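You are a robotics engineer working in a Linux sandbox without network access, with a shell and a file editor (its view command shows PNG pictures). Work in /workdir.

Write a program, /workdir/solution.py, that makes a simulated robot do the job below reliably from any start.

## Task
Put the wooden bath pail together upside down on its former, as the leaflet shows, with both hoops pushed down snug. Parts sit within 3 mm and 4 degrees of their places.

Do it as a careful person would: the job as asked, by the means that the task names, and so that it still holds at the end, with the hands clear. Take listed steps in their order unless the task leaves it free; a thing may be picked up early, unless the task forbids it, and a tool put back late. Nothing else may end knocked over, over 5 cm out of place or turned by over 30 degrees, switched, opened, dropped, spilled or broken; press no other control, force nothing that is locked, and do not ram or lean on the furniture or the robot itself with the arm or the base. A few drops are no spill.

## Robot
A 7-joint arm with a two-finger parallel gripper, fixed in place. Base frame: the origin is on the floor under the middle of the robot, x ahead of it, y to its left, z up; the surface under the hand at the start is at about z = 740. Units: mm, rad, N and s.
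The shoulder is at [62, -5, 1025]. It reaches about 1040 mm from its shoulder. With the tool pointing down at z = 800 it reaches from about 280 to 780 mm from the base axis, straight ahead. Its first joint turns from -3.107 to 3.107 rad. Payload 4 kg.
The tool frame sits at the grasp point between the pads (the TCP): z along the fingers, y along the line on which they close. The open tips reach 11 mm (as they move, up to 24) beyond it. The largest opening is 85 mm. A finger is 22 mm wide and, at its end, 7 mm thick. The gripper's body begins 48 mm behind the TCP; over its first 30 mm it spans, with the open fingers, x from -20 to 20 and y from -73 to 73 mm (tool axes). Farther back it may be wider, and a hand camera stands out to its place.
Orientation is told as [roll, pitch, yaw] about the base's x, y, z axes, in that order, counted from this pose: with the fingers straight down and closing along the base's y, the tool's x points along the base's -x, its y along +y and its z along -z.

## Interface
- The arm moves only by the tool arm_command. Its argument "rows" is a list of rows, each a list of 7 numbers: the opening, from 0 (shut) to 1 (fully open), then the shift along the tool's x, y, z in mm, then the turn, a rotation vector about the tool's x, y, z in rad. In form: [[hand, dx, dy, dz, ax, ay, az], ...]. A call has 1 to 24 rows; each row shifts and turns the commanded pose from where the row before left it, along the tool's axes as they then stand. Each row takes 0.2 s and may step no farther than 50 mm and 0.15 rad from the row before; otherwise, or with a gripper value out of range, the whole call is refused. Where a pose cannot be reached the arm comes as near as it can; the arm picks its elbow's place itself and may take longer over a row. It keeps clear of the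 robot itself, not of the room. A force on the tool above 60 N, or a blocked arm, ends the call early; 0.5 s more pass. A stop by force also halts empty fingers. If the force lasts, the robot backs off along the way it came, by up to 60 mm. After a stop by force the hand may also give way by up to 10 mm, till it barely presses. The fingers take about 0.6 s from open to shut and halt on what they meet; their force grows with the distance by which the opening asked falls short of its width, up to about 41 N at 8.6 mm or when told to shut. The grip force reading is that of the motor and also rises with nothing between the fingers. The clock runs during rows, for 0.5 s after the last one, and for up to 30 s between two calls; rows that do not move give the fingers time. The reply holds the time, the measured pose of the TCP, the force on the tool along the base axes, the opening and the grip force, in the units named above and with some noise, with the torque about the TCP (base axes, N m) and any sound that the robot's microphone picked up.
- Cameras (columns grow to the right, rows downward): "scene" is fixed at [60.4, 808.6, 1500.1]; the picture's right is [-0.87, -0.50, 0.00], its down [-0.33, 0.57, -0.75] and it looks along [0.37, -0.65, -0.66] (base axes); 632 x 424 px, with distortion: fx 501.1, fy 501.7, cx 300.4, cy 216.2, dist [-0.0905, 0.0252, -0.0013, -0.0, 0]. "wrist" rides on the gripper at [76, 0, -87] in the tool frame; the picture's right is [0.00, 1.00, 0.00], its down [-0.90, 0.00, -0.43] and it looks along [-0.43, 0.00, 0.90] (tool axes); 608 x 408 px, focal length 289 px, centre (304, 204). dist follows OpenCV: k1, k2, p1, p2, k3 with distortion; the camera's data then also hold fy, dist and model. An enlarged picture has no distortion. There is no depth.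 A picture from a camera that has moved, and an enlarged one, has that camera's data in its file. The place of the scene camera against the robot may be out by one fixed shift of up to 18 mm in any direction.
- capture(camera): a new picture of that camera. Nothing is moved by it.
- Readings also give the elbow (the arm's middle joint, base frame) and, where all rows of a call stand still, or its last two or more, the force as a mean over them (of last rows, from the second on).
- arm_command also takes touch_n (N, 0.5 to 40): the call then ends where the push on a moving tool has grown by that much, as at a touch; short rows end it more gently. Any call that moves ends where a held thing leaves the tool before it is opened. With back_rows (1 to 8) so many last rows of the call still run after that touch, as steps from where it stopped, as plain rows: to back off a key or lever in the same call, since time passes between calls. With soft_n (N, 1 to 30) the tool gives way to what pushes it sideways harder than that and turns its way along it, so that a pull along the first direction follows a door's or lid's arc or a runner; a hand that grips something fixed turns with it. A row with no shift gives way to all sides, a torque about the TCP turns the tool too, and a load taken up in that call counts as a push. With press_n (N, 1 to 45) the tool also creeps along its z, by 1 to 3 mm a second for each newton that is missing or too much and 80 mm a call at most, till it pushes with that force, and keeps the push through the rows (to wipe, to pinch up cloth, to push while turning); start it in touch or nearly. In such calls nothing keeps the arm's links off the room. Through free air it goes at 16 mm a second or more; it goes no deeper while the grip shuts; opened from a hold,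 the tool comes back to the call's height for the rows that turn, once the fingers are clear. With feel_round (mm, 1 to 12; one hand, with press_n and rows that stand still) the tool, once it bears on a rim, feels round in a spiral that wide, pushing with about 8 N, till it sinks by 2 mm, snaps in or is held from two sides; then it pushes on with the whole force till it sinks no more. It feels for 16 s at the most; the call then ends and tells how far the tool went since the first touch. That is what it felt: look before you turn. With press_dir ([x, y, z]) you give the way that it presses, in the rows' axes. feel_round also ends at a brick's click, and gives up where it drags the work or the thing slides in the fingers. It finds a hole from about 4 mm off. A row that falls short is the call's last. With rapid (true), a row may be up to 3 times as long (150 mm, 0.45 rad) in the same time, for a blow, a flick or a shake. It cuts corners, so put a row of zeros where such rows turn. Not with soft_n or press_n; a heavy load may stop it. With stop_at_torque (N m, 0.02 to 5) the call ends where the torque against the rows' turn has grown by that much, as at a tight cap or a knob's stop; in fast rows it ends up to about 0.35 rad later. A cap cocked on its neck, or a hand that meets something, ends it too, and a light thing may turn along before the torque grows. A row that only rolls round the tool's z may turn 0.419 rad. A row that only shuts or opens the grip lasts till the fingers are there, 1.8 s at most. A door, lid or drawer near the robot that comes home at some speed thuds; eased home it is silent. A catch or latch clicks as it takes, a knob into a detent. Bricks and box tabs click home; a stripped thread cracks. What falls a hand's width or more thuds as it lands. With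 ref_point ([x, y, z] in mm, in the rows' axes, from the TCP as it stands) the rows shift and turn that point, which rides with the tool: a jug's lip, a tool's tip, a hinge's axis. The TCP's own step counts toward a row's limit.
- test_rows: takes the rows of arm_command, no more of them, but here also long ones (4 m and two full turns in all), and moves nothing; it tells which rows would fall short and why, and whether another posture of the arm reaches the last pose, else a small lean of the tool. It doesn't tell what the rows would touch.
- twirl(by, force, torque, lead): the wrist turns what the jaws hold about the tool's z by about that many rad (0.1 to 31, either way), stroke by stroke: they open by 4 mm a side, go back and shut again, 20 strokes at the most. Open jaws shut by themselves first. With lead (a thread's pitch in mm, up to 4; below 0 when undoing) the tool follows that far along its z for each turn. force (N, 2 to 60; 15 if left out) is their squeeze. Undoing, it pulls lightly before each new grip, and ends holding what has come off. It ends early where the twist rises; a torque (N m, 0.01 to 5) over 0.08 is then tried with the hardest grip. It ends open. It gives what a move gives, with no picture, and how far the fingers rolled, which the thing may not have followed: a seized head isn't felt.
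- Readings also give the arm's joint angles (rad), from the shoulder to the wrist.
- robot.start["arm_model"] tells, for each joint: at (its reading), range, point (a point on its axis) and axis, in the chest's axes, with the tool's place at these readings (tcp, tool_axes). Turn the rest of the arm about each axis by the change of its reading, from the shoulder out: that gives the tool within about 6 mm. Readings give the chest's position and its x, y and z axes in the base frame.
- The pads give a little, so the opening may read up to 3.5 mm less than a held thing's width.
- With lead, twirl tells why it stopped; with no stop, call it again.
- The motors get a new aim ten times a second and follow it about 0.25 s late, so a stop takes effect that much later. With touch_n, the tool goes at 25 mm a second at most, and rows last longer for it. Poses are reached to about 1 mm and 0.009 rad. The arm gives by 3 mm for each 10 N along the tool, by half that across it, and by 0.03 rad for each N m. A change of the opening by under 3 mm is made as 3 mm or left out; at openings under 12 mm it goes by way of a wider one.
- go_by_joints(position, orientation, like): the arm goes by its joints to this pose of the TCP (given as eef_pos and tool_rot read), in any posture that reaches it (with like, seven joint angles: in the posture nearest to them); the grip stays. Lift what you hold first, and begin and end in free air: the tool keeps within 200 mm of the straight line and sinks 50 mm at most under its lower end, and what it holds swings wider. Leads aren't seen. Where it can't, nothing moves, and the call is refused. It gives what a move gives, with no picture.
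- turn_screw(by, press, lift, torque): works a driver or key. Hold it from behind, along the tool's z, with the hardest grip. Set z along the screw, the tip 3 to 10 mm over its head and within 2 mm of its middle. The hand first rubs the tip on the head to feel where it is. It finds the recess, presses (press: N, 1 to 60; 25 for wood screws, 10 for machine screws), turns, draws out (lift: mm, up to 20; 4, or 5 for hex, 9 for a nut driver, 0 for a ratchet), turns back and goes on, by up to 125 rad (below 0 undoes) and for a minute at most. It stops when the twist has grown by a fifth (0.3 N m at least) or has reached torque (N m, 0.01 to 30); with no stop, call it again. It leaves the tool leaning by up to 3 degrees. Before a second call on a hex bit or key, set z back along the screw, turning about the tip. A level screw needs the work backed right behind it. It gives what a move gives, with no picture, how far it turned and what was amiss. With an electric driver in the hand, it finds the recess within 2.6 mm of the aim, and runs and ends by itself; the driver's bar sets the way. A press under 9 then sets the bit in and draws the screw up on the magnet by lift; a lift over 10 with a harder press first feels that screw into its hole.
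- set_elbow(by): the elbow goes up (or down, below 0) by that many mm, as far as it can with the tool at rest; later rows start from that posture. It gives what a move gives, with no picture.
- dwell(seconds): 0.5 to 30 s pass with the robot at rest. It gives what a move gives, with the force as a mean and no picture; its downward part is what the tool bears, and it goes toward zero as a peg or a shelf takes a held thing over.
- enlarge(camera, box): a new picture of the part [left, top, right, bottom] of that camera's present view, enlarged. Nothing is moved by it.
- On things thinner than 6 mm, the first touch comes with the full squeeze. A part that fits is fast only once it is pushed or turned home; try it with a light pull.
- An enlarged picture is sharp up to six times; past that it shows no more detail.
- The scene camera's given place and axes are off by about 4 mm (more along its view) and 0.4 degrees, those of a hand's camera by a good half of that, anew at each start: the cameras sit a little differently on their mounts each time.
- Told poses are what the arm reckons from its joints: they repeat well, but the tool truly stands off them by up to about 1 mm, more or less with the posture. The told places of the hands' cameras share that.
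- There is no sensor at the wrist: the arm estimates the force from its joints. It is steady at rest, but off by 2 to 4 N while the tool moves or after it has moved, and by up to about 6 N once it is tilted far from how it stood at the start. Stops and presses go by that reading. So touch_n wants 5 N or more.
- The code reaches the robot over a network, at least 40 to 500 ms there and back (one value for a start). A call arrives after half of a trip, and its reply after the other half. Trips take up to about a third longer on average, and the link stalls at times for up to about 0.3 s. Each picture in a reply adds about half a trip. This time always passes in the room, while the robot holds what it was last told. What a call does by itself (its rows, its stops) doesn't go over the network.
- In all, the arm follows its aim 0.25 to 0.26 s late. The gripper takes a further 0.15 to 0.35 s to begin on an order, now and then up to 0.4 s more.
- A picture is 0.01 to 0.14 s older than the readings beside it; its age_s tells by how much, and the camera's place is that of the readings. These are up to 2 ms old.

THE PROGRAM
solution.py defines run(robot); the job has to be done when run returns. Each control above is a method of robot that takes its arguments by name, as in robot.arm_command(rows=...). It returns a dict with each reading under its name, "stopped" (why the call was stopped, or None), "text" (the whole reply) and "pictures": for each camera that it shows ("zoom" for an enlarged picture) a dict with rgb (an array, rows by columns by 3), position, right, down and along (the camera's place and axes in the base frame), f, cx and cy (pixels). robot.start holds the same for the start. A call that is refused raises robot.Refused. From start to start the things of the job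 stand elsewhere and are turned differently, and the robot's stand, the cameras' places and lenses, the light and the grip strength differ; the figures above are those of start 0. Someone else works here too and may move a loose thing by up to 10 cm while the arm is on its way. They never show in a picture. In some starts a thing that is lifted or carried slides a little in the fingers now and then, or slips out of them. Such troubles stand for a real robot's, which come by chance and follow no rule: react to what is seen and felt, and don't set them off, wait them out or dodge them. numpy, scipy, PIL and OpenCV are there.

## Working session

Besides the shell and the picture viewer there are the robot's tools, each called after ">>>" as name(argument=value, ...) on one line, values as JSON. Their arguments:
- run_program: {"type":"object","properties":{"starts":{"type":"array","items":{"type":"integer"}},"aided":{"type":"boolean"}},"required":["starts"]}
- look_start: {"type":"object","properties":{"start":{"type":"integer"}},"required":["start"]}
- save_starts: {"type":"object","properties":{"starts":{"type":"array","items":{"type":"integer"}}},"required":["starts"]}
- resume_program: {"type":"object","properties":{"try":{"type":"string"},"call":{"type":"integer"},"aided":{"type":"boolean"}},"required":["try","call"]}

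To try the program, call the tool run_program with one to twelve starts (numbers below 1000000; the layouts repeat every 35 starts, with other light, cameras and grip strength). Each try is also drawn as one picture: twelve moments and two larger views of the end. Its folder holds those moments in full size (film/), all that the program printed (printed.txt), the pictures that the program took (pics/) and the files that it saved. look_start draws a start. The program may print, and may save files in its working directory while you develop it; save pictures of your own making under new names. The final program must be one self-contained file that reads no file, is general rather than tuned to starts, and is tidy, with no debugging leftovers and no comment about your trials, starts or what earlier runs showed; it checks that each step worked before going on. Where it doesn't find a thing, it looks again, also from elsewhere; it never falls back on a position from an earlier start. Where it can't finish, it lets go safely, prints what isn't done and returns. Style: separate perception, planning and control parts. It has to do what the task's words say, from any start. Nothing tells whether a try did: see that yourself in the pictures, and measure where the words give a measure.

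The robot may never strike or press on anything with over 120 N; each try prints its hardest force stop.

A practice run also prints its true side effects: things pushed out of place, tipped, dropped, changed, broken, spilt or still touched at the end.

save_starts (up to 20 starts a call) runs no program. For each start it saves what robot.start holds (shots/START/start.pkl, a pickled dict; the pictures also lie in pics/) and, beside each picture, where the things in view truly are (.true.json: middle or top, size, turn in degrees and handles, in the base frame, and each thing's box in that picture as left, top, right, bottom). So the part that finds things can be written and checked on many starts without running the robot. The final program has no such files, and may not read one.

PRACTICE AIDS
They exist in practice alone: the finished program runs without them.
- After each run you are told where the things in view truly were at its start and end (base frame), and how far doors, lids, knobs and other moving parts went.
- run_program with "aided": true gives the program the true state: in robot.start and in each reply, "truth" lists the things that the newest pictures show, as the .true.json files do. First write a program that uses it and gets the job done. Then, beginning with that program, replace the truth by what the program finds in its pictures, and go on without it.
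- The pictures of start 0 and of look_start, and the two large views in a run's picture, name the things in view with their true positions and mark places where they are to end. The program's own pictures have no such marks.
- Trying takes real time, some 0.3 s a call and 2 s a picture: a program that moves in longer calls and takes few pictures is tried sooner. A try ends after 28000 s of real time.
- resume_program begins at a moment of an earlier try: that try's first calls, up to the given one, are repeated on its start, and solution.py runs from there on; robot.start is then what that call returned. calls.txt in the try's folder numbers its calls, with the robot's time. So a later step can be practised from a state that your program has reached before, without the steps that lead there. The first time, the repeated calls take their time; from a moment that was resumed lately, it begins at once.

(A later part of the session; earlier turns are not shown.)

```bash
cd /workdir && ls -la . src dev && wc -l src/*.py && cat src/a_base.py src/b_kit.py
```

```text
.:
total 76
drwxr-xr-x 10 agent agent  4096 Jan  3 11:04 .
drwxr-xr-x 22 root  root   4096 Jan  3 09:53 ..
-rwxr-xr-x  1 agent agent    57 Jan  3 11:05 build.sh
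drwxr-xr-x  2 agent agent  4096 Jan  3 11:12 dev
-rw-r--r--  1 agent agent   561 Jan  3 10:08 montage.py
drwxr-xr-x  2 agent agent  4096 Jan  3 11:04 old
drwxr-xr-x  2 agent agent  4096 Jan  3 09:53 pics
drwxr-xr-x 27 agent agent  4096 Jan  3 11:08 runs
drwxr-xr-x 37 agent agent  4096 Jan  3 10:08 shots
-rw-r--r--  1 agent agent 26073 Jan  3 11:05 solution.py
drwxr-xr-x  2 agent agent  4096 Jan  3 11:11 src
drwxr-xr-x  3 agent agent  4096 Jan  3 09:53 start0
drwxr-xr-x  2 agent agent  4096 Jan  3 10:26 v

dev:
total 116
drwxr-xr-x  2 agent agent 4096 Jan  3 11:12 .
drwxr-xr-x 10 agent agent 4096 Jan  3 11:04 ..
-rw-r--r--  1 agent agent 2246 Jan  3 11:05 d1.py
-rw-r--r--  1 agent agent 2953 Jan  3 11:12 ds.py
-rw-r--r--  1 agent agent 1251 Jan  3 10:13 e1.py
-rw-r--r--  1 agent agent 1852 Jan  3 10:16 e2.py
-rw-r--r--  1 agent agent 1614 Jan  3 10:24 e3.py
-rw-r--r--  1 agent agent 1620 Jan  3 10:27 e4.py
-rw-r--r--  1 agent agent 2901 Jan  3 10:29 e5.py
-rw-r--r--  1 agent agent 3978 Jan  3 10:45 e6.py
-rw-r--r--  1 agent agent 1732 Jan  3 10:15 geo0.py
-rw-r--r--  1 agent agent 1912 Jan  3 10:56 lf.py
-rw-r--r--  1 agent agent 2405 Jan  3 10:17 lib0.py
-rw-r--r--  1 agent agent  224 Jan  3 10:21 m0.npy
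-rw-r--r--  1 agent agent 3489 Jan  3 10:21 m1.py
-rw-r--r--  1 agent agent 2296 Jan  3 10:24 m2.py
-rw-r--r--  1 agent agent  952 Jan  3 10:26 m3.py
-rw-r--r--  1 agent agent  660 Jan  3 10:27 pics.py
-rw-r--r--  1 agent agent 1183 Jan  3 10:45 res0.py
-rw-r--r--  1 agent agent 1054 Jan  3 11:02 rl.py
-rw-r--r--  1 agent agent  637 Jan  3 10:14 show.py
-rw-r--r--  1 agent agent  794 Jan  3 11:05 t1.py
-rw-r--r--  1 agent agent  912 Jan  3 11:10 t2.py
-rw-r--r--  1 agent agent  469 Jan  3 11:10 t3.py
-rw-r--r--  1 agent agent 1644 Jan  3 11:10 t4.py
-rw-r--r--  1 agent agent  927 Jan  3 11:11 t5.py
-rw-r--r--  1 agent agent  244 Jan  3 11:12 t6.py
-rw-r--r--  1 agent agent  647 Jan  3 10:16 t_kin.py
-rw-r--r--  1 agent agent 1166 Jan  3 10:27 x0.py

src:
total 56
drwxr-xr-x  2 agent agent 4096 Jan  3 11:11 .
drwxr-xr-x 10 agent agent 4096 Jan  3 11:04 ..
-rw-r--r--  1 agent agent 8962 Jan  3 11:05 a_base.py
-rw-r--r--  1 agent agent 3528 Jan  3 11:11 b_kit.py
-rw-r--r--  1 agent agent 9290 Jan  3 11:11 c_see.py
-rw-r--r--  1 agent agent 6526 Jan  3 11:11 d_find.py
-rw-r--r--  1 agent agent 6681 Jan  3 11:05 e_kin.py
-rw-r--r--  1 agent agent 3349 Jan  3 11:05 g_arm.py
  245 src/a_base.py
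   67 src/b_kit.py
  173 src/c_see.py
  120 src/d_find.py
  119 src/e_kin.py
   75 src/g_arm.py
  799 total
"""Puts the wooden bath pail together upside down on its former.

The order is the leaflet's: the bottom goes on the former, ten staves go round it one beside
the other, then the thin hoop and the broad hoop are laid over them and pushed down.
Staves that lie about are first stood up in the rack. Units are mm, rad, N and s.
"""
from dataclasses import dataclass
from functools import cached_property, lru_cache
from itertools import combinations, product

import cv2
import numpy as np
from scipy.ndimage import gaussian_filter1d
from scipy.spatial.transform import Rotation

# =============================================================================================
# Geometry
# =============================================================================================

X, Y, Z = np.eye(3)
deg = np.radians


def unit(v):
    v = np.asarray(v, float)
    return v / np.maximum(np.linalg.norm(v, axis=-1, keepdims=True), 1e-12)


def rot(vector):
    return Rotation.from_rotvec(vector).as_matrix()


def rotvec(matrix):
    return Rotation.from_matrix(matrix).as_rotvec()


def heading(angle):
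    """Level unit vectors at these angles from the base's x."""
    angle = np.asarray(angle, float)
    return np.stack([np.cos(angle), np.sin(angle), np.zeros_like(angle)], -1)


def bearing(v):
    return np.arctan2(v[..., 1], v[..., 0])


def wrap(angle):
    return (angle + np.pi) % (2 * np.pi) - np.pi


def angle_between(a, b):
    return np.arccos(np.clip(np.sum(unit(a) * unit(b), -1), -1, 1))


class Pose:
    """A rigid placement: origin p and axes R (columns)."""

    def __init__(self, p=(0, 0, 0), R=None):
        self.p = np.array(p, float)
        self.R = np.eye(3) if R is None else np.array(R, float)

    @staticmethod
    def from_axes(p, y, z):
        """The pose with this z axis, and its y axis as near to y as can be."""
        z = unit(z)
        x = unit(np.cross(y, z))
        return Pose(p, np.column_stack([x, np.cross(z, x), z]))

    def __matmul__(self, other):
        return Pose(self.R @ other.p + self.p, self.R @ other.R)

    def inv(self):
        return Pose(-self.R.T @ self.p, self.R.T)

    def apply(self, points):
        return np.asarray(points, float) @ self.R.T + self.p

    def local(self, points):
        return (np.asarray(points, float) - self.p) @ self.R

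    def shifted(self, v):
        return Pose(self.p + v, self.R)

    def turned(self, vector, about=None):
        about = self.p if about is None else np.asarray(about, float)
        turn = rot(vector)
        return Pose(about + turn @ (self.p - about), turn @ self.R)

    def towards(self, other, share):
        turn = rotvec(other.R @ self.R.T)
        return Pose(self.p + share * (other.p - self.p), rot(share * turn) @ self.R)

    def gap(self, other):
        """Distance and angle to the other pose."""
        return np.linalg.norm(other.p - self.p), np.linalg.norm(rotvec(other.R @ self.R.T))

    x = property(lambda self: self.R[:, 0])
    y = property(lambda self: self.R[:, 1])
    z = property(lambda self: self.R[:, 2])



def signed_distance(*gaps):
    """The distance from a body, given how far outside it a point lies in directions at right angles."""
    gaps = np.stack(gaps)
    return np.sqrt((np.maximum(gaps, 0) ** 2).sum(0)) + np.minimum(gaps.max(0), 0)


class Solid:
    """A body into which place() maps the unit cube; faces lists the (axis, side) that bound it."""

    def sample(self, fixed, step, ends):
        """Cube coordinates about a step apart, with those of the fixed (axis, side) pairs held."""
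        ticks = []
        for length in self.lengths:
            count = int(np.ceil(length / step))
            ticks.append(np.linspace(0, 1, count + 1) if ends else (np.arange(count) + 0.5) / count)
        for axis, side in fixed:
            ticks[axis] = [float(side)]
        return np.stack(np.meshgrid(*ticks), -1).reshape(-1, 3)

    def skin(self, step):
        return np.vstack([self.place(self.sample([face], step, True)) for face in self.faces])

    def edges(self, step):
        """For points on the edges: the place, the tangent and the normals of the two faces."""
        found = []
        for one, other in combinations(self.faces, 2):
            if one[0] != other[0]:
                cube = self.sample([one, other], step, False)
                points = self.place(cube)
                ways = [unit(self.place(cube + 1e-4 * e) - points) for e in np.eye(3)]
                normals = [(2 * side - 1) * unit(np.cross(ways[axis - 2], ways[axis - 1]))
                           for axis, side in (one, other)]
                found.append(np.stack([points, ways[3 - one[0] - other[0]], *normals], 1))
        return np.vstack(found)

    @cached_property
    def bounds(self):
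        points = self.skin(max(self.lengths) / 40)
        return points.min(0), points.max(0)

    def crossed(self, starts, ways):
        """Which of these rays go through the body."""
        walls = (np.array(self.bounds)[:, None] - starts) / np.where(np.abs(ways) < 1e-9, 1e-9, ways)
        enter, leave = np.maximum(walls.min(0).max(1), 1.5), walls.max(0).min(1)
        hit = leave > enter
        if hit.any():
            along = np.linspace(enter[hit], leave[hit], 22)[1:-1, :, None]
            hit[hit] = (self.distance(starts[hit] + along * ways[hit]) < -0.1).any(0)
        return hit


class Box(Solid):
    faces = list(product(range(3), (0, 1)))

    def __init__(self, x, y, z):
        self.low, self.high = np.sort(np.array([x, y, z], float)).T
        self.lengths = self.high - self.low

    def place(self, cube):
        return self.low + cube * self.lengths

    def distance(self, points):
        return signed_distance(*np.moveaxis(np.maximum(self.low - points, points - self.high), -1, 0))


class Round(Solid):
    """A cone, a conical ring or a sector of one; radii are given at its lower and upper end."""

    def __init__(self, z, outer, inner=(0, 0), half_angle=np.pi, axis_x=0.0):
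        self.z, self.outer, self.inner = z, outer, inner
        self.half_angle, self.axis = half_angle, axis_x * X
        self.lengths = outer[0] - inner[0], 2 * half_angle * outer[0], z[1] - z[0]
        self.faces = [(0, 1), (2, 0), (2, 1)]
        if any(inner):
            self.faces.append((0, 0))
        if half_angle < np.pi:
            self.faces += [(1, 0), (1, 1)]

    def radii(self, share):
        return [low + share * (high - low) for low, high in (self.inner, self.outer)]

    def place(self, cube):
        across, around, up = cube.T
        inner, outer = self.radii(up)
        radius, z = inner + across * (outer - inner), self.z[0] + up * self.lengths[2]
        return self.axis + radius[:, None] * heading((2 * around - 1) * self.half_angle) + z[:, None] * Z

    def distance(self, points):
        x, y, z = np.moveaxis(points - self.axis, -1, 0)
        inner, outer = self.radii(np.clip((z - self.z[0]) / self.lengths[2], 0, 1))
        radius = np.hypot(x, y)
        gaps = [np.maximum(inner - radius, radius - outer) if any(self.inner) else radius - outer,
                np.maximum(self.z[0] - z, z - self.z[1])]
        if self.half_angle < np.pi:
            gaps.append(np.abs(y) * np.cos(self.half_angle) - x * np.sin(self.half_angle))
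        return signed_distance(*gaps)


class Shape:
    """The solids that make up a kind of thing. Edges lower than foot are not looked for."""

    def __init__(self, name, solids, step=5.0, foot=-np.inf):
        self.name, self.solids, self.step, self.foot = name, solids, step, foot

    @cached_property
    def edges(self):
        edges = np.vstack([solid.edges(self.step) for solid in self.solids])
        return edges[edges[:, 0, 2] > self.foot]

    @cached_property
    def skin(self):
        return np.vstack([solid.skin(self.step) for solid in self.solids])

    @cached_property
    def bounds(self):
        corners = np.vstack([solid.bounds for solid in self.solids])
        return corners.min(0), corners.max(0)


@dataclass(eq=False)
class Thing:
    """A shape at a place; support is the share of its edges that the pictures bore out."""
    shape: Shape
    pose: Pose
    support: float = 0.0

    def at(self, pose):
        return Thing(self.shape, pose, self.support)

    def distance(self, points, limit=25.0):
        """Signed distances of the points, cut off at the limit."""
        local = self.pose.local(points)
        result = np.full(local.shape[:-1], limit)
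        low, high = self.shape.bounds
        near = ((local > low - limit) & (local < high + limit)).all(-1)
        if near.any():
            result[near] = np.min([solid.distance(local[near]) for solid in self.shape.solids], 0)
        return np.minimum(result, limit)

    def hides(self, points, eye):
        starts = self.pose.local(points)
        ways = unit(self.pose.local(eye) - starts)
        return np.any([solid.crossed(starts, ways) for solid in self.shape.solids], 0)


# =============================================================================================
# The kit of parts and the robot's hand
# =============================================================================================

TABLE_Z = 740.0
BOARD = 6.0                     # thickness of the boards that the parts lie on
SLOPE = np.tan(deg(5))          # of the former, the staves and the hoops
STAVES = 10

# The former's origin is in the middle of it, level with the floor of the groove for the staves.
FORMER_TOP, FORMER_FOOT = 80.0, 18.0
FORMER = Shape("former", [Round((0, FORMER_TOP), (80.35, 73.35)),
                          Round((-FORMER_FOOT, 5), (104.9, 104.9), (92.6, 92.6)),
                          Round((-FORMER_FOOT, 0), (93, 93))], step=7, foot=2)
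BOTTOM_RADIUS = 73.2
BOTTOM = Shape("bottom", [Round((0, 10), (BOTTOM_RADIUS, 72.3))], step=6)
PEDESTAL_RADIUS, PEDESTAL_HEIGHT = 42.5, 40.0
PEDESTAL = Shape("pedestal", [Round((-PEDESTAL_HEIGHT, 0), (PEDESTAL_RADIUS, PEDESTAL_RADIUS))])

# A stave's x points out of the pail and its z to the narrow end; the pail's axis is at -STAVE_RADIUS.
STAVE_RADIUS = 79.3
STAVE_WALL = Round((-50, 50), (89.9, 81.15), (80.9, 72.15), deg(17.8), -STAVE_RADIUS)
STAVE = Shape("stave", [STAVE_WALL], step=4.6)
ALONG_STAVE, OUT_OF_STAVE = unit([-SLOPE, 0, 1]), unit([1, 0, SLOPE])

# A hoop's origin is level with its lower edge. HOOP_SEATS holds that edge's height on the former.
THIN_HOOP = Shape("thin hoop", [Round((0, 12), (91.0, 88.7), (87.35, 86.3))], step=6, foot=5)
BROAD_HOOP = Shape("broad hoop", [Round((0, 20), (87.0, 84.0), (83.35, 81.6))], step=6, foot=5)
HOOP_SEATS = {THIN_HOOP: 22.7, BROAD_HOOP: 66.6}

# The rack's origin is in the middle of its board's upper face. Staves lean on the tall rails.
TALL_RAILS, RAIL_WIDTH, RAIL_HEIGHT = (-128.0, -68.0), 8.0, 30.0
RACK = Shape("rack", [Box((-160, 160), (-165, 165), (-BOARD, 0))]
             + [Box((-157.5, 157.5), (y + off - RAIL_WIDTH / 2, y + off + RAIL_WIDTH / 2), (0, height))
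                for y in TALL_RAILS for off, height in ((0, RAIL_HEIGHT), (-24.7, 12))], step=14, foot=-1)

TOOL_DOWN = np.diag([-1.0, 1.0, -1.0])
MAX_OPENING = 85.0
PAD_HALF_WIDTH = 11.0


def tip_reach(width):
    """How far the fingertips stand beyond the TCP at this opening."""
    return np.sqrt(57.5 ** 2 - (width / 2 - 5.5) ** 2) - 33.0


@lru_cache(maxsize=None)
def fingers(opening):
    """Pads, finger bones and linkage in the tool's frame."""
    gap, tip = opening / 2, tip_reach(opening)
    parts = [(PAD_HALF_WIDTH, 0, 7, 37.5, 0), (7.5, 7, 14, 40, 6), (19.5, 0, 20, 50, 37), (19.5, 4, 32, 66, 44)]
    boxes = [Box((-x, x), (side * (gap + inner), side * (gap + outer)), (tip - back, tip - front))
             for side in (-1, 1) for x, inner, outer, back, front in parts]
    span = 64 + 6 * opening / MAX_OPENING
    return Shape("fingers", boxes + [Box((-20, 20), (-span, span), (-95, tip - 86)),
                                     Box((-20, 20), (-42, 42), (-95, -50))])


@lru_cache(maxsize=None)
def hand_points(opening):
    """Points all over the fingers, the gripper, its camera and the wrist, in the tool's frame."""
    body = [Round((-135, -85), (40, 40)), Round((-360, -135), (47, 47)), Box((-53, -30), (-17, 17), (-121, -84)),
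            Box((64, 98), (-15, 15), (-135, -84)), Box((35, 80), (-45, 45), (-170, -135))]
    return np.vstack([solid.skin(4 if solid.high[2] > 0 else 12) for solid in fingers(opening).solids]
                     + [solid.skin(18) for solid in body])
```

```bash
cd /workdir && cat src/c_see.py src/d_find.py
```

```text
# =============================================================================================
# Perception: pictures
# =============================================================================================

class Camera:
    """The wrist camera: where it is told to sit on the tool, and by how much it truly sits otherwise."""

    def __init__(self, picture, tool):
        self.told = tool.inv() @ self.told_pose(picture)
        self.error = Pose()
        self.focal, self.centre = picture["f"], np.array([picture["cx"], picture["cy"]])
        self.size = np.array(picture["rgb"].shape[1::-1])

    @staticmethod
    def told_pose(picture):
        return Pose.from_axes(picture["position"], picture["down"], picture["along"])

    def box_around(self, points, tool):
        """The part of the picture to enlarge so as to see these points."""
        local = (tool @ self.told @ self.error).local(points)
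        pixels = local[:, :2] / np.maximum(local[:, 2:], 20) * self.focal + self.centre
        low, high = np.clip([pixels.min(0) - 8, pixels.max(0) + 8], 0, self.size)
        half = self.size / 2 * np.clip(((high - low) / self.size).max(), 0.2, 1)
        middle = np.clip((low + high) / 2, half, self.size - half)
        return [int(round(edge)) for edge in (*(middle - half), *(middle + half))]


class View:
    """One picture of the wrist camera, with the place from which it was taken."""

    def __init__(self, picture, camera, opening):
        self.camera, self.told = camera, Camera.told_pose(picture)
        self.focal, self.centre = picture["f"], np.array([picture["cx"], picture["cy"]]) - 0.5
        self.colour = picture["rgb"].astype(np.float32)
        self.size = np.array(self.colour.shape[1::-1])
        self.tool = self.told @ camera.told.inv()
        self.fingers = Thing(fingers(round(opening)), self.tool)

    pose = property(lambda self: self.told @ self.camera.error)

    def project(self, points):
        local = self.pose.local(points)
        return local[..., :2] / np.maximum(local[..., 2:], 1) * self.focal + self.centre

    def frames(self, points, border=4):
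        pixels = self.project(points)
        return ((pixels > border) & (pixels < self.size - 1 - border)).all(-1)

    @staticmethod
    def read(image, pixels):
        return cv2.remap(image, pixels.astype(np.float32), None, cv2.INTER_LINEAR, borderMode=cv2.BORDER_REPLICATE)

    @cached_property
    def open_part(self):
        """1 for the pixels that look past the fingers."""
        mask = np.ones(self.colour.shape[:2], np.float32)
        for box in self.fingers.shape.solids:
            corners = self.project(self.tool.apply(list(product(*zip(box.low - 1.5, box.high + 1.5)))))
            cv2.fillConvexPoly(mask, cv2.convexHull(np.clip(corners, -1e4, 1e4).astype(np.int32)), 0)
        mask[[0, -1]] = mask[:, [0, -1]] = 0
        return mask

    def likeness(self, material):
        """How much each pixel looks like pale wood, dark wood or copper, from 0 to 1."""
        red, green, _ = np.moveaxis(cv2.GaussianBlur(self.colour, (0, 0), 0.8) + 3, 2, 0)
        warmth = np.log(red / green)
        if material == "pale":
            likeness = np.interp(warmth, (-0.08, -0.02, 0.16, 0.26), (0, 1, 1, 0)) * np.interp(green, (125, 180), (0, 1))
        else:
            likeness = np.interp(warmth, (0.45, 0.85) if material == "copper" else (0.08, 0.22), (0, 1))
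        return likeness.astype(np.float32)

    def visible_edges(self, thing, others):
        """Which of the thing's edge points can be seen, and are not run together with another edge."""
        edges = thing.shape.edges
        points = thing.pose.apply(edges[:, 0])
        sight = unit(thing.pose.local(self.pose.p) - edges[:, 0])
        facing = np.sort(np.einsum("nij,nj->ni", edges[:, 2:], sight), 1)
        seen = self.frames(points) & (facing[:, 1] > 0.1) & (np.abs(np.sum(edges[:, 1] * sight, 1)) < 0.97)
        seen &= (facing[:, 0] < 0.03) | (facing[:, 0] > 0.12)
        for other in (self.fingers, thing, *others):
            if seen.any():
                seen[seen] = ~other.hides(points[seen], self.pose.p)
        return seen

    def find_edges(self, points, tangents, reach):
        """Looks across each edge point for the edge in the picture, up to about reach mm away.

        Returns how far it lies, in mm; the direction in space along which that is measured;
        how clear the edge is, from 0 to 1; and the pixels per mm."""
        pose = self.pose
        local = pose.local(points)
        pixels, scale = self.project(points), self.focal / local[:, 2]
        along = unit(self.project(points + 0.1 * tangents) - pixels)
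        across = along[:, ::-1] * [1, -1]
        width = np.clip(reach * scale, 1.2, 40)[:, None]
        count = int(2 * (1.6 * width.max() + 3))
        steps = np.arange(-count, count + 1) * 0.5
        line = pixels[:, None] + across[:, None] * steps[:, None]
        profile = sum(self.read(self.colour, line + k * along[:, None]) for k in (-1.6, 0, 1.6)) / 3
        slope = 2 * np.sqrt((gaussian_filter1d(profile, 1.7, 1, order=1) ** 2).mean(2))
        before, peak, after = slope[:, :-2], slope[:, 1:-1], slope[:, 2:]
        clearness = np.where((peak >= before) & (peak > after), peak ** 2 / (peak ** 2 + 7.0 ** 2), 0)
        merit = clearness * peak ** 0.3 * np.exp(-0.5 * (steps[1:-1] / width) ** 2)
        best = np.arange(len(points)), merit.argmax(1)
        bend = np.minimum(before[best] - 2 * peak[best] + after[best], -1e-6)
        offset = steps[1:-1][best[1]] + 0.25 * np.clip((before[best] - after[best]) / bend, -2, 2)
        way = np.column_stack([across, -np.sum(across * local[:, :2], 1) / local[:, 2]]) @ pose.R.T
        return offset / scale, way, clearness[best], scale


# =============================================================================================
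# Perception: fitting known shapes to the edges in pictures
# =============================================================================================

FREE = (30, 30, 30, 0.5, 0.5, 0.5)          # how far a guess may be off: mm along and rad about three axes
FREE_ROUND = (30, 30, 30, 0.3, 0.3, 1e-5)
LEVEL_ROUND = (30, 30, 10, 1e-5, 1e-5, 1e-5)
ON_TOP = (30, 30, 0.05, 1e-5, 1e-5, 0.5)
ON_TOP_ROUND = (30, 30, 0.05, 1e-5, 1e-5, 1e-5)
FAR, NEAR = (7, 5, 3.5, 2.5, 1.5, 1, 0.7), (2.5, 1.5, 1, 0.7)       # mm within which edges are sought, turn by turn


def fit(guess, views, slack=FREE, reaches=FAR, others=(), axes=np.eye(3), calibrate=False):
    """The thing moved to where its edges meet those in the views. slack is counted along the axes
    (columns); others may hide parts of it. With calibrate, the camera's error is fitted as well."""
    thing, camera = guess.at(guess.pose), views[0].camera
    edges = guess.shape.edges
    frame = np.kron(np.eye(2), axes)
    stiffness = np.zeros((12, 12))
    stiffness[:6, :6] = frame / np.square(slack) @ frame.T
    stiffness[6:, 6:] = np.diag(1 / np.square([4, 4, 4, 0.01, 0.01, 0.01]) if calibrate else np.full(6, 1e14))
    for turn, reach in enumerate(reaches):
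        if turn in (0, len(reaches) // 2):
            seen = [view.visible_edges(thing, others) for view in views]
        rows = []
        for view, shown in zip(views, seen):
            if shown.any():
                points = thing.pose.apply(edges[shown, 0])
                offset, way, clearness, scale = view.find_edges(points, edges[shown, 1] @ thing.pose.R.T, reach)
                eye = view.pose
                rows.append(np.column_stack([way, np.cross(points - thing.pose.p, way), -way @ eye.R,
                                             -np.cross(points - eye.p, way) @ eye.R, offset, clearness, scale]))
        if sum(map(len, rows)) < 12:
            return Thing(guess.shape, guess.pose, 0.0)
        rows = np.vstack(rows)
        J, (offset, clearness, scale) = rows[:, :12], rows[:, 12:].T
        moved = np.r_[thing.pose.p - guess.pose.p, rotvec(thing.pose.R @ guess.pose.R.T),
                      calibrate * camera.error.p, calibrate * rotvec(camera.error.R)]
        noise, step = np.hypot(0.3, 0.35 / scale), np.zeros(12)
        for spread in (0.8 * reach, 0.5 * reach, 0.3 * reach, 0.3 * reach):
            weight = 0.15 * clearness / noise ** 2 / (1 + ((offset - J @ step) / np.maximum(noise, spread)) ** 2) ** 1.5
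            step = np.linalg.solve((J.T * weight) @ J + stiffness, (J.T * weight) @ offset - stiffness @ moved)
        thing.pose = thing.pose.turned(step[3:6]).shifted(step[:3])
        if calibrate:
            camera.error = camera.error @ Pose(step[6:9], rot(step[9:]))
    thing.support = float(np.mean(clearness * np.exp(-0.5 * ((offset - J @ step) / (1.4 * noise)) ** 2)))
    return thing


def best_of(things):
    return max(things, key=lambda thing: thing.support)


def polish(thing, views, slack=FREE, others=(), tries=6):
    """Shakes a fit out of wrong pairings of edges by fitting again from places close by."""
    chance = np.random.default_rng(0)
    for _ in range(tries):
        shift, turn = np.split(chance.normal(size=6) * np.minimum(slack, [1.6] * 3 + [0.025] * 3), 2)
        thing = best_of([thing, fit(thing.at(thing.pose.turned(turn).shifted(shift)), views, slack, NEAR, others)])
    return thing


# =============================================================================================
# Perception: finding things
# =============================================================================================

class Search:
    """Slides outlines of things over a part of the table, where views show a material."""

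    def __init__(self, views, material, middle, half, step):
        self.step, self.levels = step, {}
        self.ticks = [m + step * np.arange(-int(h / step), int(h / step) + 1)
                      for m, h in zip(middle, np.broadcast_to(half, 2))]
        self.images = [(view, np.dstack([view.likeness(material) * view.open_part, view.open_part])) for view in views]

    def level(self, z, margin):
        """The material's likeness at this height, as the mean of the views."""
        z = 3 * round(z / 3)
        if (z, margin) not in self.levels:
            x, y = (t[0] + self.step * np.arange(-margin, len(t) + margin) for t in self.ticks)
            grid = np.stack(np.meshgrid(x, y, [z], indexing="ij"), -1)[:, :, 0]
            total = sum(view.read(image, view.project(grid)) for view, image in self.images)
            self.levels[z, margin] = total[..., 0] / (total[..., 1] + 0.25)
        return self.levels[z, margin]

    def run(self, shape, poses, count, apart, inset=3.5, outset=3.5):
        """Guesses of where the shape stands in one of the poses, shifted level; the likeliest first."""
        margin = int((np.linalg.norm(np.abs(shape.bounds).max(0)) + outset) / self.step) + 1
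        size = [len(t) for t in self.ticks]
        best, which = np.full(size, -1.0, np.float32), np.zeros(size, int)
        for index, pose in enumerate(poses):
            upward = shape.edges[:, 2:] @ pose.R[2] > 0.45
            outline = np.flatnonzero(upward.sum(1) == 1)
            outline = outline[::len(outline) // (30 if len(poses) > 200 else 120) + 1]
            outward = np.where(upward[outline, :1], shape.edges[outline, 3], shape.edges[outline, 2])
            score = np.zeros(size, np.float32)
            for offset, tally in ((-inset, np.add), (outset, np.subtract)):
                for x, y, z in pose.apply(shape.edges[outline, 0] + offset * outward):
                    i, j = margin + round(x / self.step), margin + round(y / self.step)
                    tally(score, self.level(z, margin)[i:i + size[0], j:j + size[1]], out=score)
            score /= len(outline)
            which[score > best] = index
            np.maximum(best, score, out=best)
        guesses = []
        while len(guesses) < count and best.max() > 0.05:
            i, j = np.unravel_index(best.argmax(), size)
            x, y = self.ticks[0][i], self.ticks[1][j]
            guesses.append(Thing(shape, poses[which[i, j]].shifted([x, y, 0]), float(best[i, j])))
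            best[np.hypot(self.ticks[0][:, None] - x, self.ticks[1] - y) < apart] = -1
        return guesses


def resting(shape, R, z):
    """The pose over the origin in which the shape, turned by R, rests at height z."""
    return Pose(Z * (z - (shape.skin @ R[2]).min()), R)


def overlap(one, other):
    """How deep the one thing would stick in the other."""
    return -other.distance(one.pose.apply(one.shape.skin), 1.0).min()


def find_former(views, middle, half):
    guesses = Search(views, "dark", middle, half, 3).run(FORMER, [resting(FORMER, np.eye(3), TABLE_Z)], 4, 30, 6, 6)
    return best_of([fit(guess, views, ON_TOP_ROUND) for guess in guesses] + [Thing(FORMER, Pose())])


def find_rack(views, middle, half, others):
    poses = [resting(RACK, rot(Z * yaw), TABLE_Z) for yaw in deg(np.arange(0, 360, 2.5))]
    board = Shape("board", RACK.solids[:1], step=14)
    guesses = Search(views, "dark", middle, half, 5).run(board, poses[:len(poses) // 2], 3, 20, 7, 7)
    return best_of([fit(Thing(RACK, guess.pose.turned(Z * quarter)), views, ON_TOP, FAR, others)
                    for guess in guesses for quarter in deg([0, 90, 180, 270])] + [Thing(RACK, Pose())])


def find_round(shape, views, middle, half, heights, others=()):
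    """The bottom or a hoop, lying about level with its foot near one of these heights."""
    hoop = shape in HOOP_SEATS
    search = Search(views, "copper" if hoop else "pale", middle, half, 2 if hoop else 3)
    guesses = search.run(shape, [Pose(Z * z) for z in heights], 3, 8, *((1.2, 9) if hoop else (5, 5)))
    fits = [fit(fit(guess, views, ON_TOP_ROUND, FAR, others), views, FREE_ROUND, FAR[2:], others) for guess in guesses]
    return polish(best_of(fits), views, FREE_ROUND, others, 14 if hoop else 2) if fits else Thing(shape, Pose())


def stave_flips(stave):
    """The stave as it is, turned end for end, turned over, and both; each with the same upper outline."""
    turns = (0 * X, np.pi * OUT_OF_STAVE, np.pi * ALONG_STAVE, np.pi * Y)
    flips = [stave.pose @ Pose().turned(turn, [0.2, 0, 0]) for turn in turns]
    return [stave.at(pose) for pose in flips]


def find_staves(views, middle, half, count, others, least=0.4):
    """Up to count staves, standing, leaning or lying, that are not among the others."""
    search = Search(views, "pale", middle, half, 2.5)
    top = TABLE_Z + BOARD

    def poses(leans, lifts, turn=360):
        return [resting(STAVE, rot(Z * yaw) @ rot(Y * deg(lean)), top + lift)
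                for lean in leans for lift in lifts for yaw in deg(np.arange(0, turn, 6))]

    guesses = search.run(STAVE, poses([0], [0]), count + 2, 20)
    guesses += search.run(STAVE, poses([-30, -20, -10, 15, 25, 35], [0]), count + 2, 20)
    for guess in (search.run(STAVE, poses([95], [-6, 0, 6, 12], 180), min(count, 4) + 3, 14)
                  + search.run(STAVE, poses([48, 60, 72, 84], [0, 8]), min(count, 4) + 3, 14)):
        guesses += stave_flips(guess)
    fits = [fit(guess, views, FREE, FAR, others) for guess in guesses]
    found = []
    while len(found) < count:
        fits = [stave for stave in fits if all(overlap(stave, other) < 3.2 for other in (*found, *others))]
        if not fits:
            break
        around = (*found, *others)
        stave = best_of(fits)
        stave = polish(best_of([fit(flip, views, FREE, FAR[1:], around) for flip in stave_flips(stave)]), views, FREE, around, 3)
        if stave.support < least:
            break
        found.append(stave)
        fits = [fit(other, views, FREE, NEAR, (*found, *others)) if 15 < np.linalg.norm(other.pose.p - stave.pose.p) < 110 else other
                for other in fits if overlap(other, stave) < 3.2]
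    return found
```

```bash
cd /workdir && cat src/e_kin.py src/g_arm.py dev/d1.py dev/ds.py dev/t6.py build.sh
```

```text
# =============================================================================================
# Planning: the arm
# =============================================================================================

class Kinematics:
    """The arm's chain from the robot's own model; all methods take many postures at once."""

    def __init__(self, start):
        model = start["arm_model"]
        chest = Pose(start["chest position"], np.array(start["chest axes"]).T)
        self.at = np.array(model["at"])
        self.low, self.high = np.array(model["range"]).T
        self.points = chest.apply(model["point"])
        self.axes = unit(np.array(model["axis"]) @ chest.R.T)
        self.tool = chest @ Pose(model["tcp"], rot(rotvec(np.array(model["tool_axes"]).T)))
        self.cross = np.array([np.cross(np.eye(3), a) for a in self.axes])
        tip, turn, points, _ = self.forward(np.zeros((1, 7)))
        self.upright = turn[0]
        self.shoulder = np.array([*points[0, 0, :2], points[0, 1, 2]])
        self.upper_arm, self.forearm = np.diff(points[0, [1, 3, 5], 2])
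        self.hand = tip[0, 2] - points[0, 5, 2]

    def forward(self, q):
        """Tool positions and axes, and each joint's point and axis."""
        turn = np.tile(np.eye(3), (len(q), 1, 1))
        shift = np.zeros((len(q), 3))
        points, axes = np.empty((2, len(q), 7, 3))
        for j in range(7):
            points[:, j] = turn @ self.points[j] + shift
            axes[:, j] = turn @ self.axes[j]
            a = (q[:, j] - self.at[j])[:, None, None]
            K = self.cross[j]
            turn = turn @ (np.eye(3) + np.sin(a) * K + (1 - np.cos(a)) * (K @ K))
            shift = points[:, j] - turn @ self.points[j]
        return turn @ self.tool.p + shift, turn @ self.tool.R, points, axes

    def seeds(self, p, R):
        """Elbow-up postures close to the poses, with the wrist's first joint near its middle."""
        wrist = p - self.hand * R[:, :, 2] - self.shoulder
        a, b = self.upper_arm, self.forearm
        reach = np.clip(np.linalg.norm(wrist, axis=1), abs(a - b) + 1, a + b - 1)
        q = np.zeros((len(p), 7))
        q[:, 0] = bearing(wrist)
        q[:, 3] = np.arccos((reach ** 2 - a ** 2 - b ** 2) / (2 * a * b))
        q[:, 1] = (np.arctan2(np.hypot(wrist[:, 0], wrist[:, 1]), wrist[:, 2])
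                   - np.arctan2(b * np.sin(q[:, 3]), a + b * np.cos(q[:, 3])))
        arm = Rotation.from_euler("ZY", np.column_stack([q[:, 0], q[:, 1] + q[:, 3]])).as_matrix()
        M = arm.transpose(0, 2, 1) @ R @ self.upright.T
        sign = np.where(M[:, 0, 2] < -1.5 * np.abs(M[:, 1, 2]), -1.0, 1.0)
        q[:, 4] = -np.arctan2(sign * M[:, 1, 2], sign * M[:, 0, 2])
        q[:, 5] = sign * np.arccos(np.clip(M[:, 2, 2], -1, 1))
        q[:, 6] = -np.arctan2(sign * M[:, 2, 1], -sign * M[:, 2, 0])
        return q

    def solve(self, p, R, q, rounds=8):
        """Postures near q that reach the poses, and whether they do so with room to spare."""
        room = np.array([0.2, 0.15, 0.2, 0.16, 0.2, 0.06, 0.15])
        ease = np.array([1, 1, 0.4, 1, 1, 1, 1])[:, None]
        q = np.clip(q, self.low + room, self.high - room)
        for _ in range(rounds):
            tip, turn, points, axes = self.forward(q)
            error = np.hstack([(p - tip) / 300, rotvec(R @ turn.transpose(0, 2, 1))])
            J = np.concatenate([np.cross(axes, tip[:, None] - points) / 300, axes], 2)
            normal = J.transpose(0, 2, 1) @ (ease * J) + 3e-4 * np.eye(6)
            step = (ease * J @ np.linalg.solve(normal, error[:, :, None]))[:, :, 0]
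            step /= np.maximum(1, np.abs(step).max(1, keepdims=True) / 0.4)
            q = np.clip(q + step, self.low + room, self.high - room)
        return q, np.linalg.norm(error, axis=1) < 0.003

    def follow(self, paths):
        """Postures along each of many equally long lists of poses, and which lists can be followed."""
        good = np.ones(len(paths), bool)
        track = []
        for poses in zip(*paths):
            p, R = np.array([a.p for a in poses]), np.array([a.R for a in poses])
            q, reached = self.solve(p, R, track[-1] if track else self.seeds(p, R))
            good &= reached
            track.append(q)
        return np.stack(track, 1), good

    def swing(self, start, end, joints, end_joints, body, floor):
        """Poses from start to end as the joints turn evenly, raised to keep the body above the floor."""
        share = np.linspace(0, 1, 41)
        p, R, _, _ = self.forward(joints + share[:, None] * (end_joints - joints))
        first, last = (Pose(p[k], R[k]).inv() @ pose for k, pose in ((0, start), (-1, end)))
        poses = [Pose(*model) @ first.towards(last, s) for *model, s in zip(p, R, share)]
        lowest = np.array([pose.apply(body)[:, 2].min() for pose in poses])
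        level = np.minimum(floor, np.minimum(lowest[0] + 1000 * share, lowest[-1] + 1000 * (1 - share)))
        return [pose.shifted(Z * lift) for pose, lift in zip(poses, np.maximum(level - lowest, 0))]


def turning_time(joints, others):
    """About how long the arm takes from one posture to the others."""
    return (np.abs(others - joints) * [2.6, 2.6, 1.5, 2.2, 1.4, 1.8, 1.4]).max(-1)


def plan_looks(kin, camera, joints, target, distance, count, seen_from=(), steep=deg(28)):
    """Tool poses and postures that show the target from well-spread sides, in a handy order."""
    sight = Pose(-distance * unit([0, -0.12, 1])).inv()
    aimed = (camera.told @ sight @ Pose(R=rot(0.12 * X))).inv()
    ways = [-Z] + [np.sin(lean) * heading(side) - np.cos(lean) * Z
                   for lean in (0.5 * steep, steep, 1.45 * steep) for side in deg(np.arange(0, 360, 30))]
    options = [(way, Pose.from_axes(target, heading(roll), way) @ aimed)
               for way in ways for roll in deg(np.arange(0, 360, 30))]
    options = [(way, tool) for way, tool in options if tool.z[2] < -0.8 and tool.p[2] > target[2] + 30]
    track, good = kin.follow([[tool] for _, tool in options])
    ways, upright = np.array([way for way, _ in options]), np.array([-tool.z[2] for _, tool in options])
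    chosen, seen_from = [], list(seen_from)
    for _ in range(count if good.any() else 0):
        spread = np.min([angle_between(ways, way) for way in seen_from] + [np.full(len(ways), 1.5 * steep)], 0)
        merit = (12 * spread - 8 * np.maximum(angle_between(ways, -Z) - steep, 0) + 4 * upright
                 - 0.6 * turning_time(joints, track[:, 0]))
        best = np.argmax(np.where(good, merit, -np.inf))
        joints = track[best, 0]
        seen_from.append(ways[best])
        chosen.append((options[best][1], joints))
    return chosen


# =============================================================================================
# Control
# =============================================================================================

ROW_TIME, ROWS_PER_CALL = 0.2, 24
FAST, STEADY, SLOW = 240.0, 110.0, 35.0     # mm/s


class Arm:
    """Moves the tool by poses in the base frame and keeps track of the commanded pose."""

    def __init__(self, robot):
        self.robot = robot
        self.reading = robot.start
        self.kin = Kinematics(robot.start)
        self.aim = self.pose
        self.opening = float(min(self.width, MAX_OPENING))

    @property
    def pose(self):
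        turn = Rotation.from_euler("xyz", self.reading["tool_rot"]).as_matrix()
        return Pose(self.reading["eef_pos"], turn @ TOOL_DOWN)

    width = property(lambda self: self.reading["grip_width"])
    force = property(lambda self: np.array(self.reading["contact_force"]))
    joints = property(lambda self: np.array(self.reading["joint angles"]))

    def send(self, poses, **options):
        """Runs one row to each pose. Returns why the motion stopped early, or None."""
        for first in range(0, len(poses), ROWS_PER_CALL):
            rows, aim = [], self.aim
            for pose in poses[first:first + ROWS_PER_CALL]:
                step = aim.inv() @ pose
                rows.append([self.opening / MAX_OPENING, *map(float, step.p), *map(float, rotvec(step.R))])
                aim = pose
            self.reading = self.robot.arm_command(rows=rows, **options)
            stopped = self.reading["stopped"]
            distance, angle = aim.gap(self.pose)
            if not stopped and (distance > 12 or angle > 0.08):
                stopped = "fell short"
            self.aim = self.pose if stopped else aim
            if stopped:
                return stopped
        return None

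    def move(self, *legs, **options):
        """Runs legs one after another; each is a speed followed by the poses to go through."""
        rows, start = [], self.aim
        for speed, *targets in legs:
            poses = [start, *targets]
            gaps = np.array([a.gap(b) for a, b in zip(poses, targets)])
            lengths = np.max(gaps / [ROW_TIME * speed, min(0.14, speed / 800)], 1) + 1e-6
            marks = np.r_[0, np.cumsum(lengths)]
            for mark in np.linspace(0, marks[-1], int(np.ceil(marks[-1])) + 1)[1:]:
                k = min(np.searchsorted(marks, mark), len(targets)) - 1
                rows.append(poses[k].towards(poses[k + 1], (mark - marks[k]) / lengths[k]))
            start = poses[-1]
        return self.send(rows, **options)

    def grip(self, opening, wait=3):
        """Sets the jaws' opening and gives them time. Returns why that was cut short, or None."""
        self.opening = float(np.clip(opening, 0, MAX_OPENING))
        return self.send([self.aim] * wait)

    def go_by_joints(self, target, joints):
        orientation = Rotation.from_matrix(target.R @ TOOL_DOWN.T).as_euler("xyz")
        try:
            self.reading = self.robot.go_by_joints(
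                position=target.p.tolist(), orientation=orientation.tolist(), like=joints.tolist())
        except self.robot.Refused:
            return "refused"
        self.aim = self.pose if self.reading["stopped"] else target
        return self.reading["stopped"]

import pickle
def run(robot):
    a=Arm(robot); cam=Camera(robot.start['pictures']['wrist'],a.pose); a.opening=85.; out=[]; T={}
    def note(r):
        for t in r.get('truth') or []: T[(t['name'],tuple(np.round(np.array(t['centre'])/8)))]=t
    def C(n): return np.array([t for t in T.values() if n in t['name']][0]['centre'],float)
    note(robot.start); worst=[0,0,0]
    def look(tag,target,radius,height,dist,count,**kw):
        pts=np.vstack([target+radius*heading(np.arange(12)*np.pi/6)+Z*h for h in height])
        for tool,q in plan_looks(a.kin,cam,a.joints,np.array(target,float),dist,count,**kw):
            st=a.move((FAST,*a.kin.swing(a.aim,tool,a.joints,q,hand_points(85),880)[1:]))
            g=a.aim.gap(a.pose); dq=np.abs(a.joints-q).max()
            worst[:]=np.maximum(worst,[*g,dq])
            if st: print(tag,st,tool.p.round(),q.round(2),a.joints,a.reading['text'][:200])
            box=cam.box_around(pts,a.pose)
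            r=robot.enlarge(camera='wrist',box=box) if box[2]-box[0]<560 else robot.capture(camera='wrist'); note(r)
            p=dict(r['pictures'].get('zoom') or r['pictures']['wrist']); p['rgb']=cv2.imencode('.png',p['rgb'])[1]
            out.append(dict(tag=tag,pic=p,p=a.pose.p,R=a.pose.R,w=a.width,t=a.reading['t'],q=a.joints,plan=q))
    spots=[[560,320,750],[560,-170,750]]
    if a.pose.p[1]<80: spots.reverse()
    for s in spots: look('over',np.array(s,float),330,[0],480,2,steep=deg(16))
    F=C('former'); look('former',F+Z*30,112,[-55,20],290,4)
    look('disc',C('bottom'),90,[0],290,2); look('broad',C('broad'),105,[0],290,2)
    S=np.array([t['centre'] for t in T.values() if 'stave' in t['name']],float); mid=(S.max(0)+S.min(0))/2; mid[2]=800
    look('rack',mid,np.linalg.norm((S-mid)[:,:2],axis=1).max()+60,[-50,46],400,4,steep=deg(22))
    look('thin',C('thin'),105,[0],290,2)
    L=[]
    for t in list(T.values()):
        if 'stave' in t['name'] and t['tilt']>10 and all(np.linalg.norm(np.array(t['centre'])-l)>70 for l in L): L.append(np.array(t['centre'],float))
    for l in L: look('loose',l,90,[0,20],290,3)
    print('t',a.reading['t'],len(out),np.round(worst,3))
    pickle.dump(dict(views=out,truth=list(T.values()),told=(cam.told.p,cam.told.R)),open('d1.pkl','wb'))
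import sys,glob,pickle,time; sys.path.insert(0,'/workdir/dev')
from show import *
exec(''.join(open(f).read() for f in sorted(glob.glob('/workdir/src/*.py'))))
np.set_printoptions(suppress=True,linewidth=170,precision=2)
def raw(start,name='d1.pkl'):
    d=pickle.load(open(sorted(glob.glob(f'/workdir/runs/*_start{start}/{name}'))[-1],'rb'))
    for v in d['views']: v['pic']['rgb']=cv2.imdecode(v['pic']['rgb'],1)
    return d
STARTS=[3,5,9,25,10,18,20,21,26,27,29,33,15,19]
class DS:
    def __init__(s,start,name='d1.pkl'):
        d=raw(start,name); s.truth=d['truth']; v0=d['views'][0]
        s.cam=Camera(dict(v0['pic'],f=289.4,cx=304,cy=204),Pose(v0['p'],v0['R'])); s.cam.told=Pose(*d['told'])
        s.views=[]
        for v in d['views']:
            w=View(v['pic'],s.cam,v['w']); w.tag=v['tag']; s.views.append(w)
    def V(s,*tags): return [v for v in s.views if v.tag in tags]
    def T(s,n): return [t for t in s.truth if n in t['name']]
    def C(s,n): return np.array(s.T(n)[0]['centre'],float)
def draw(view,things,k=2,others=(),crop=True,pad=30):
    im=cv2.resize(view.colour.astype(np.uint8),None,fx=k,fy=k,interpolation=cv2.INTER_CUBIC); U=[]
    for t in things:
        seen=view.visible_edges(t,[o for o in list(things)+list(others) if o is not t])
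        u=(view.project(t.pose.apply(t.shape.edges[seen,0]))+0.5)*k-0.5; U.append(u)
        for p in u: cv2.circle(im,(int(round(p[0]*8)),int(round(p[1]*8))),10,(0,0,255),-1,cv2.LINE_AA,3)
    U=np.vstack(U) if U else []
    if crop and len(U):
        a=np.maximum(U.min(0)-pad,0).astype(int); b=(U.max(0)+pad).astype(int); im=im[a[1]:b[1],a[0]:b[0]]
    return im
def setup(s):
    d=DS(s); F=d.C('former')
    d.f=fit(Thing(FORMER,Pose(np.r_[F[:2],758])),d.V('former'),ON_TOP_ROUND,(9,7,5,4,3,2,1.5,1,0.7,0.7),calibrate=True)
    R=d.T('rack')[0]; d.r=fit(Thing(RACK,Pose(np.r_[R['centre'][:2],746],rot(Z*deg(R['yaw'])))),d.V('over','rack'),ON_TOP)
    d.h=find_round(THIN_HOOP,d.V('thin'),d.C('thin')[:2],30,[746])
    d.S=[]
    for t in d.T('stave'):
        if all(np.linalg.norm(np.subtract(t['centre'],o['centre']))>3 for o in d.S): d.S.append(t)
    return d
def judge(d,found,only=None):
    out=[]; used=set()
    for t in d.S:
        if only and not only(t): continue
        if not found: out.append(f"MISS{t['centre']}"); continue
        k=int(np.argmin([np.linalg.norm(f.pose.p-t['centre']) for f in found])); f=found[k]; e=np.linalg.norm(f.pose.p-t['centre'])
        tilt=np.degrees(angle_between(f.pose.z,Z))
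        if e>12: out.append(f"MISS{t['centre']}t{t['tilt']}"); continue
        used.add(k); bad=e>2.5 or abs(tilt-t['tilt'])>2.5 or (t['tilt']<3 and abs(wrap(bearing(f.pose.x)-deg(t['yaw'])))>deg(4))
        out.append(f"{'BAD' if bad else ''}{f.support:.2f}"+(f"(e{e:.1f} t{tilt:.0f}/{t['tilt']})" if bad or t['tilt']>3 else ''))
    return ' '.join(out+[f'EXTRA{f.pose.p.round()}{f.support:.2f}' for k,f in enumerate(found) if k not in used])
exec(open('/workdir/dev/ds.py').read())
for s in STARTS:
    d=setup(s); t=time.time()
    found=find_staves(d.V('rack','over'),d.r.pose.p[:2]-[20,0],(220,270),10,[d.f,d.r,d.h],0.3)
    print(s,judge(d,found),round(time.time()-t,1),flush=True)
#!/bin/bash
cd /workdir; cat src/*.py "$@" > solution.py
```

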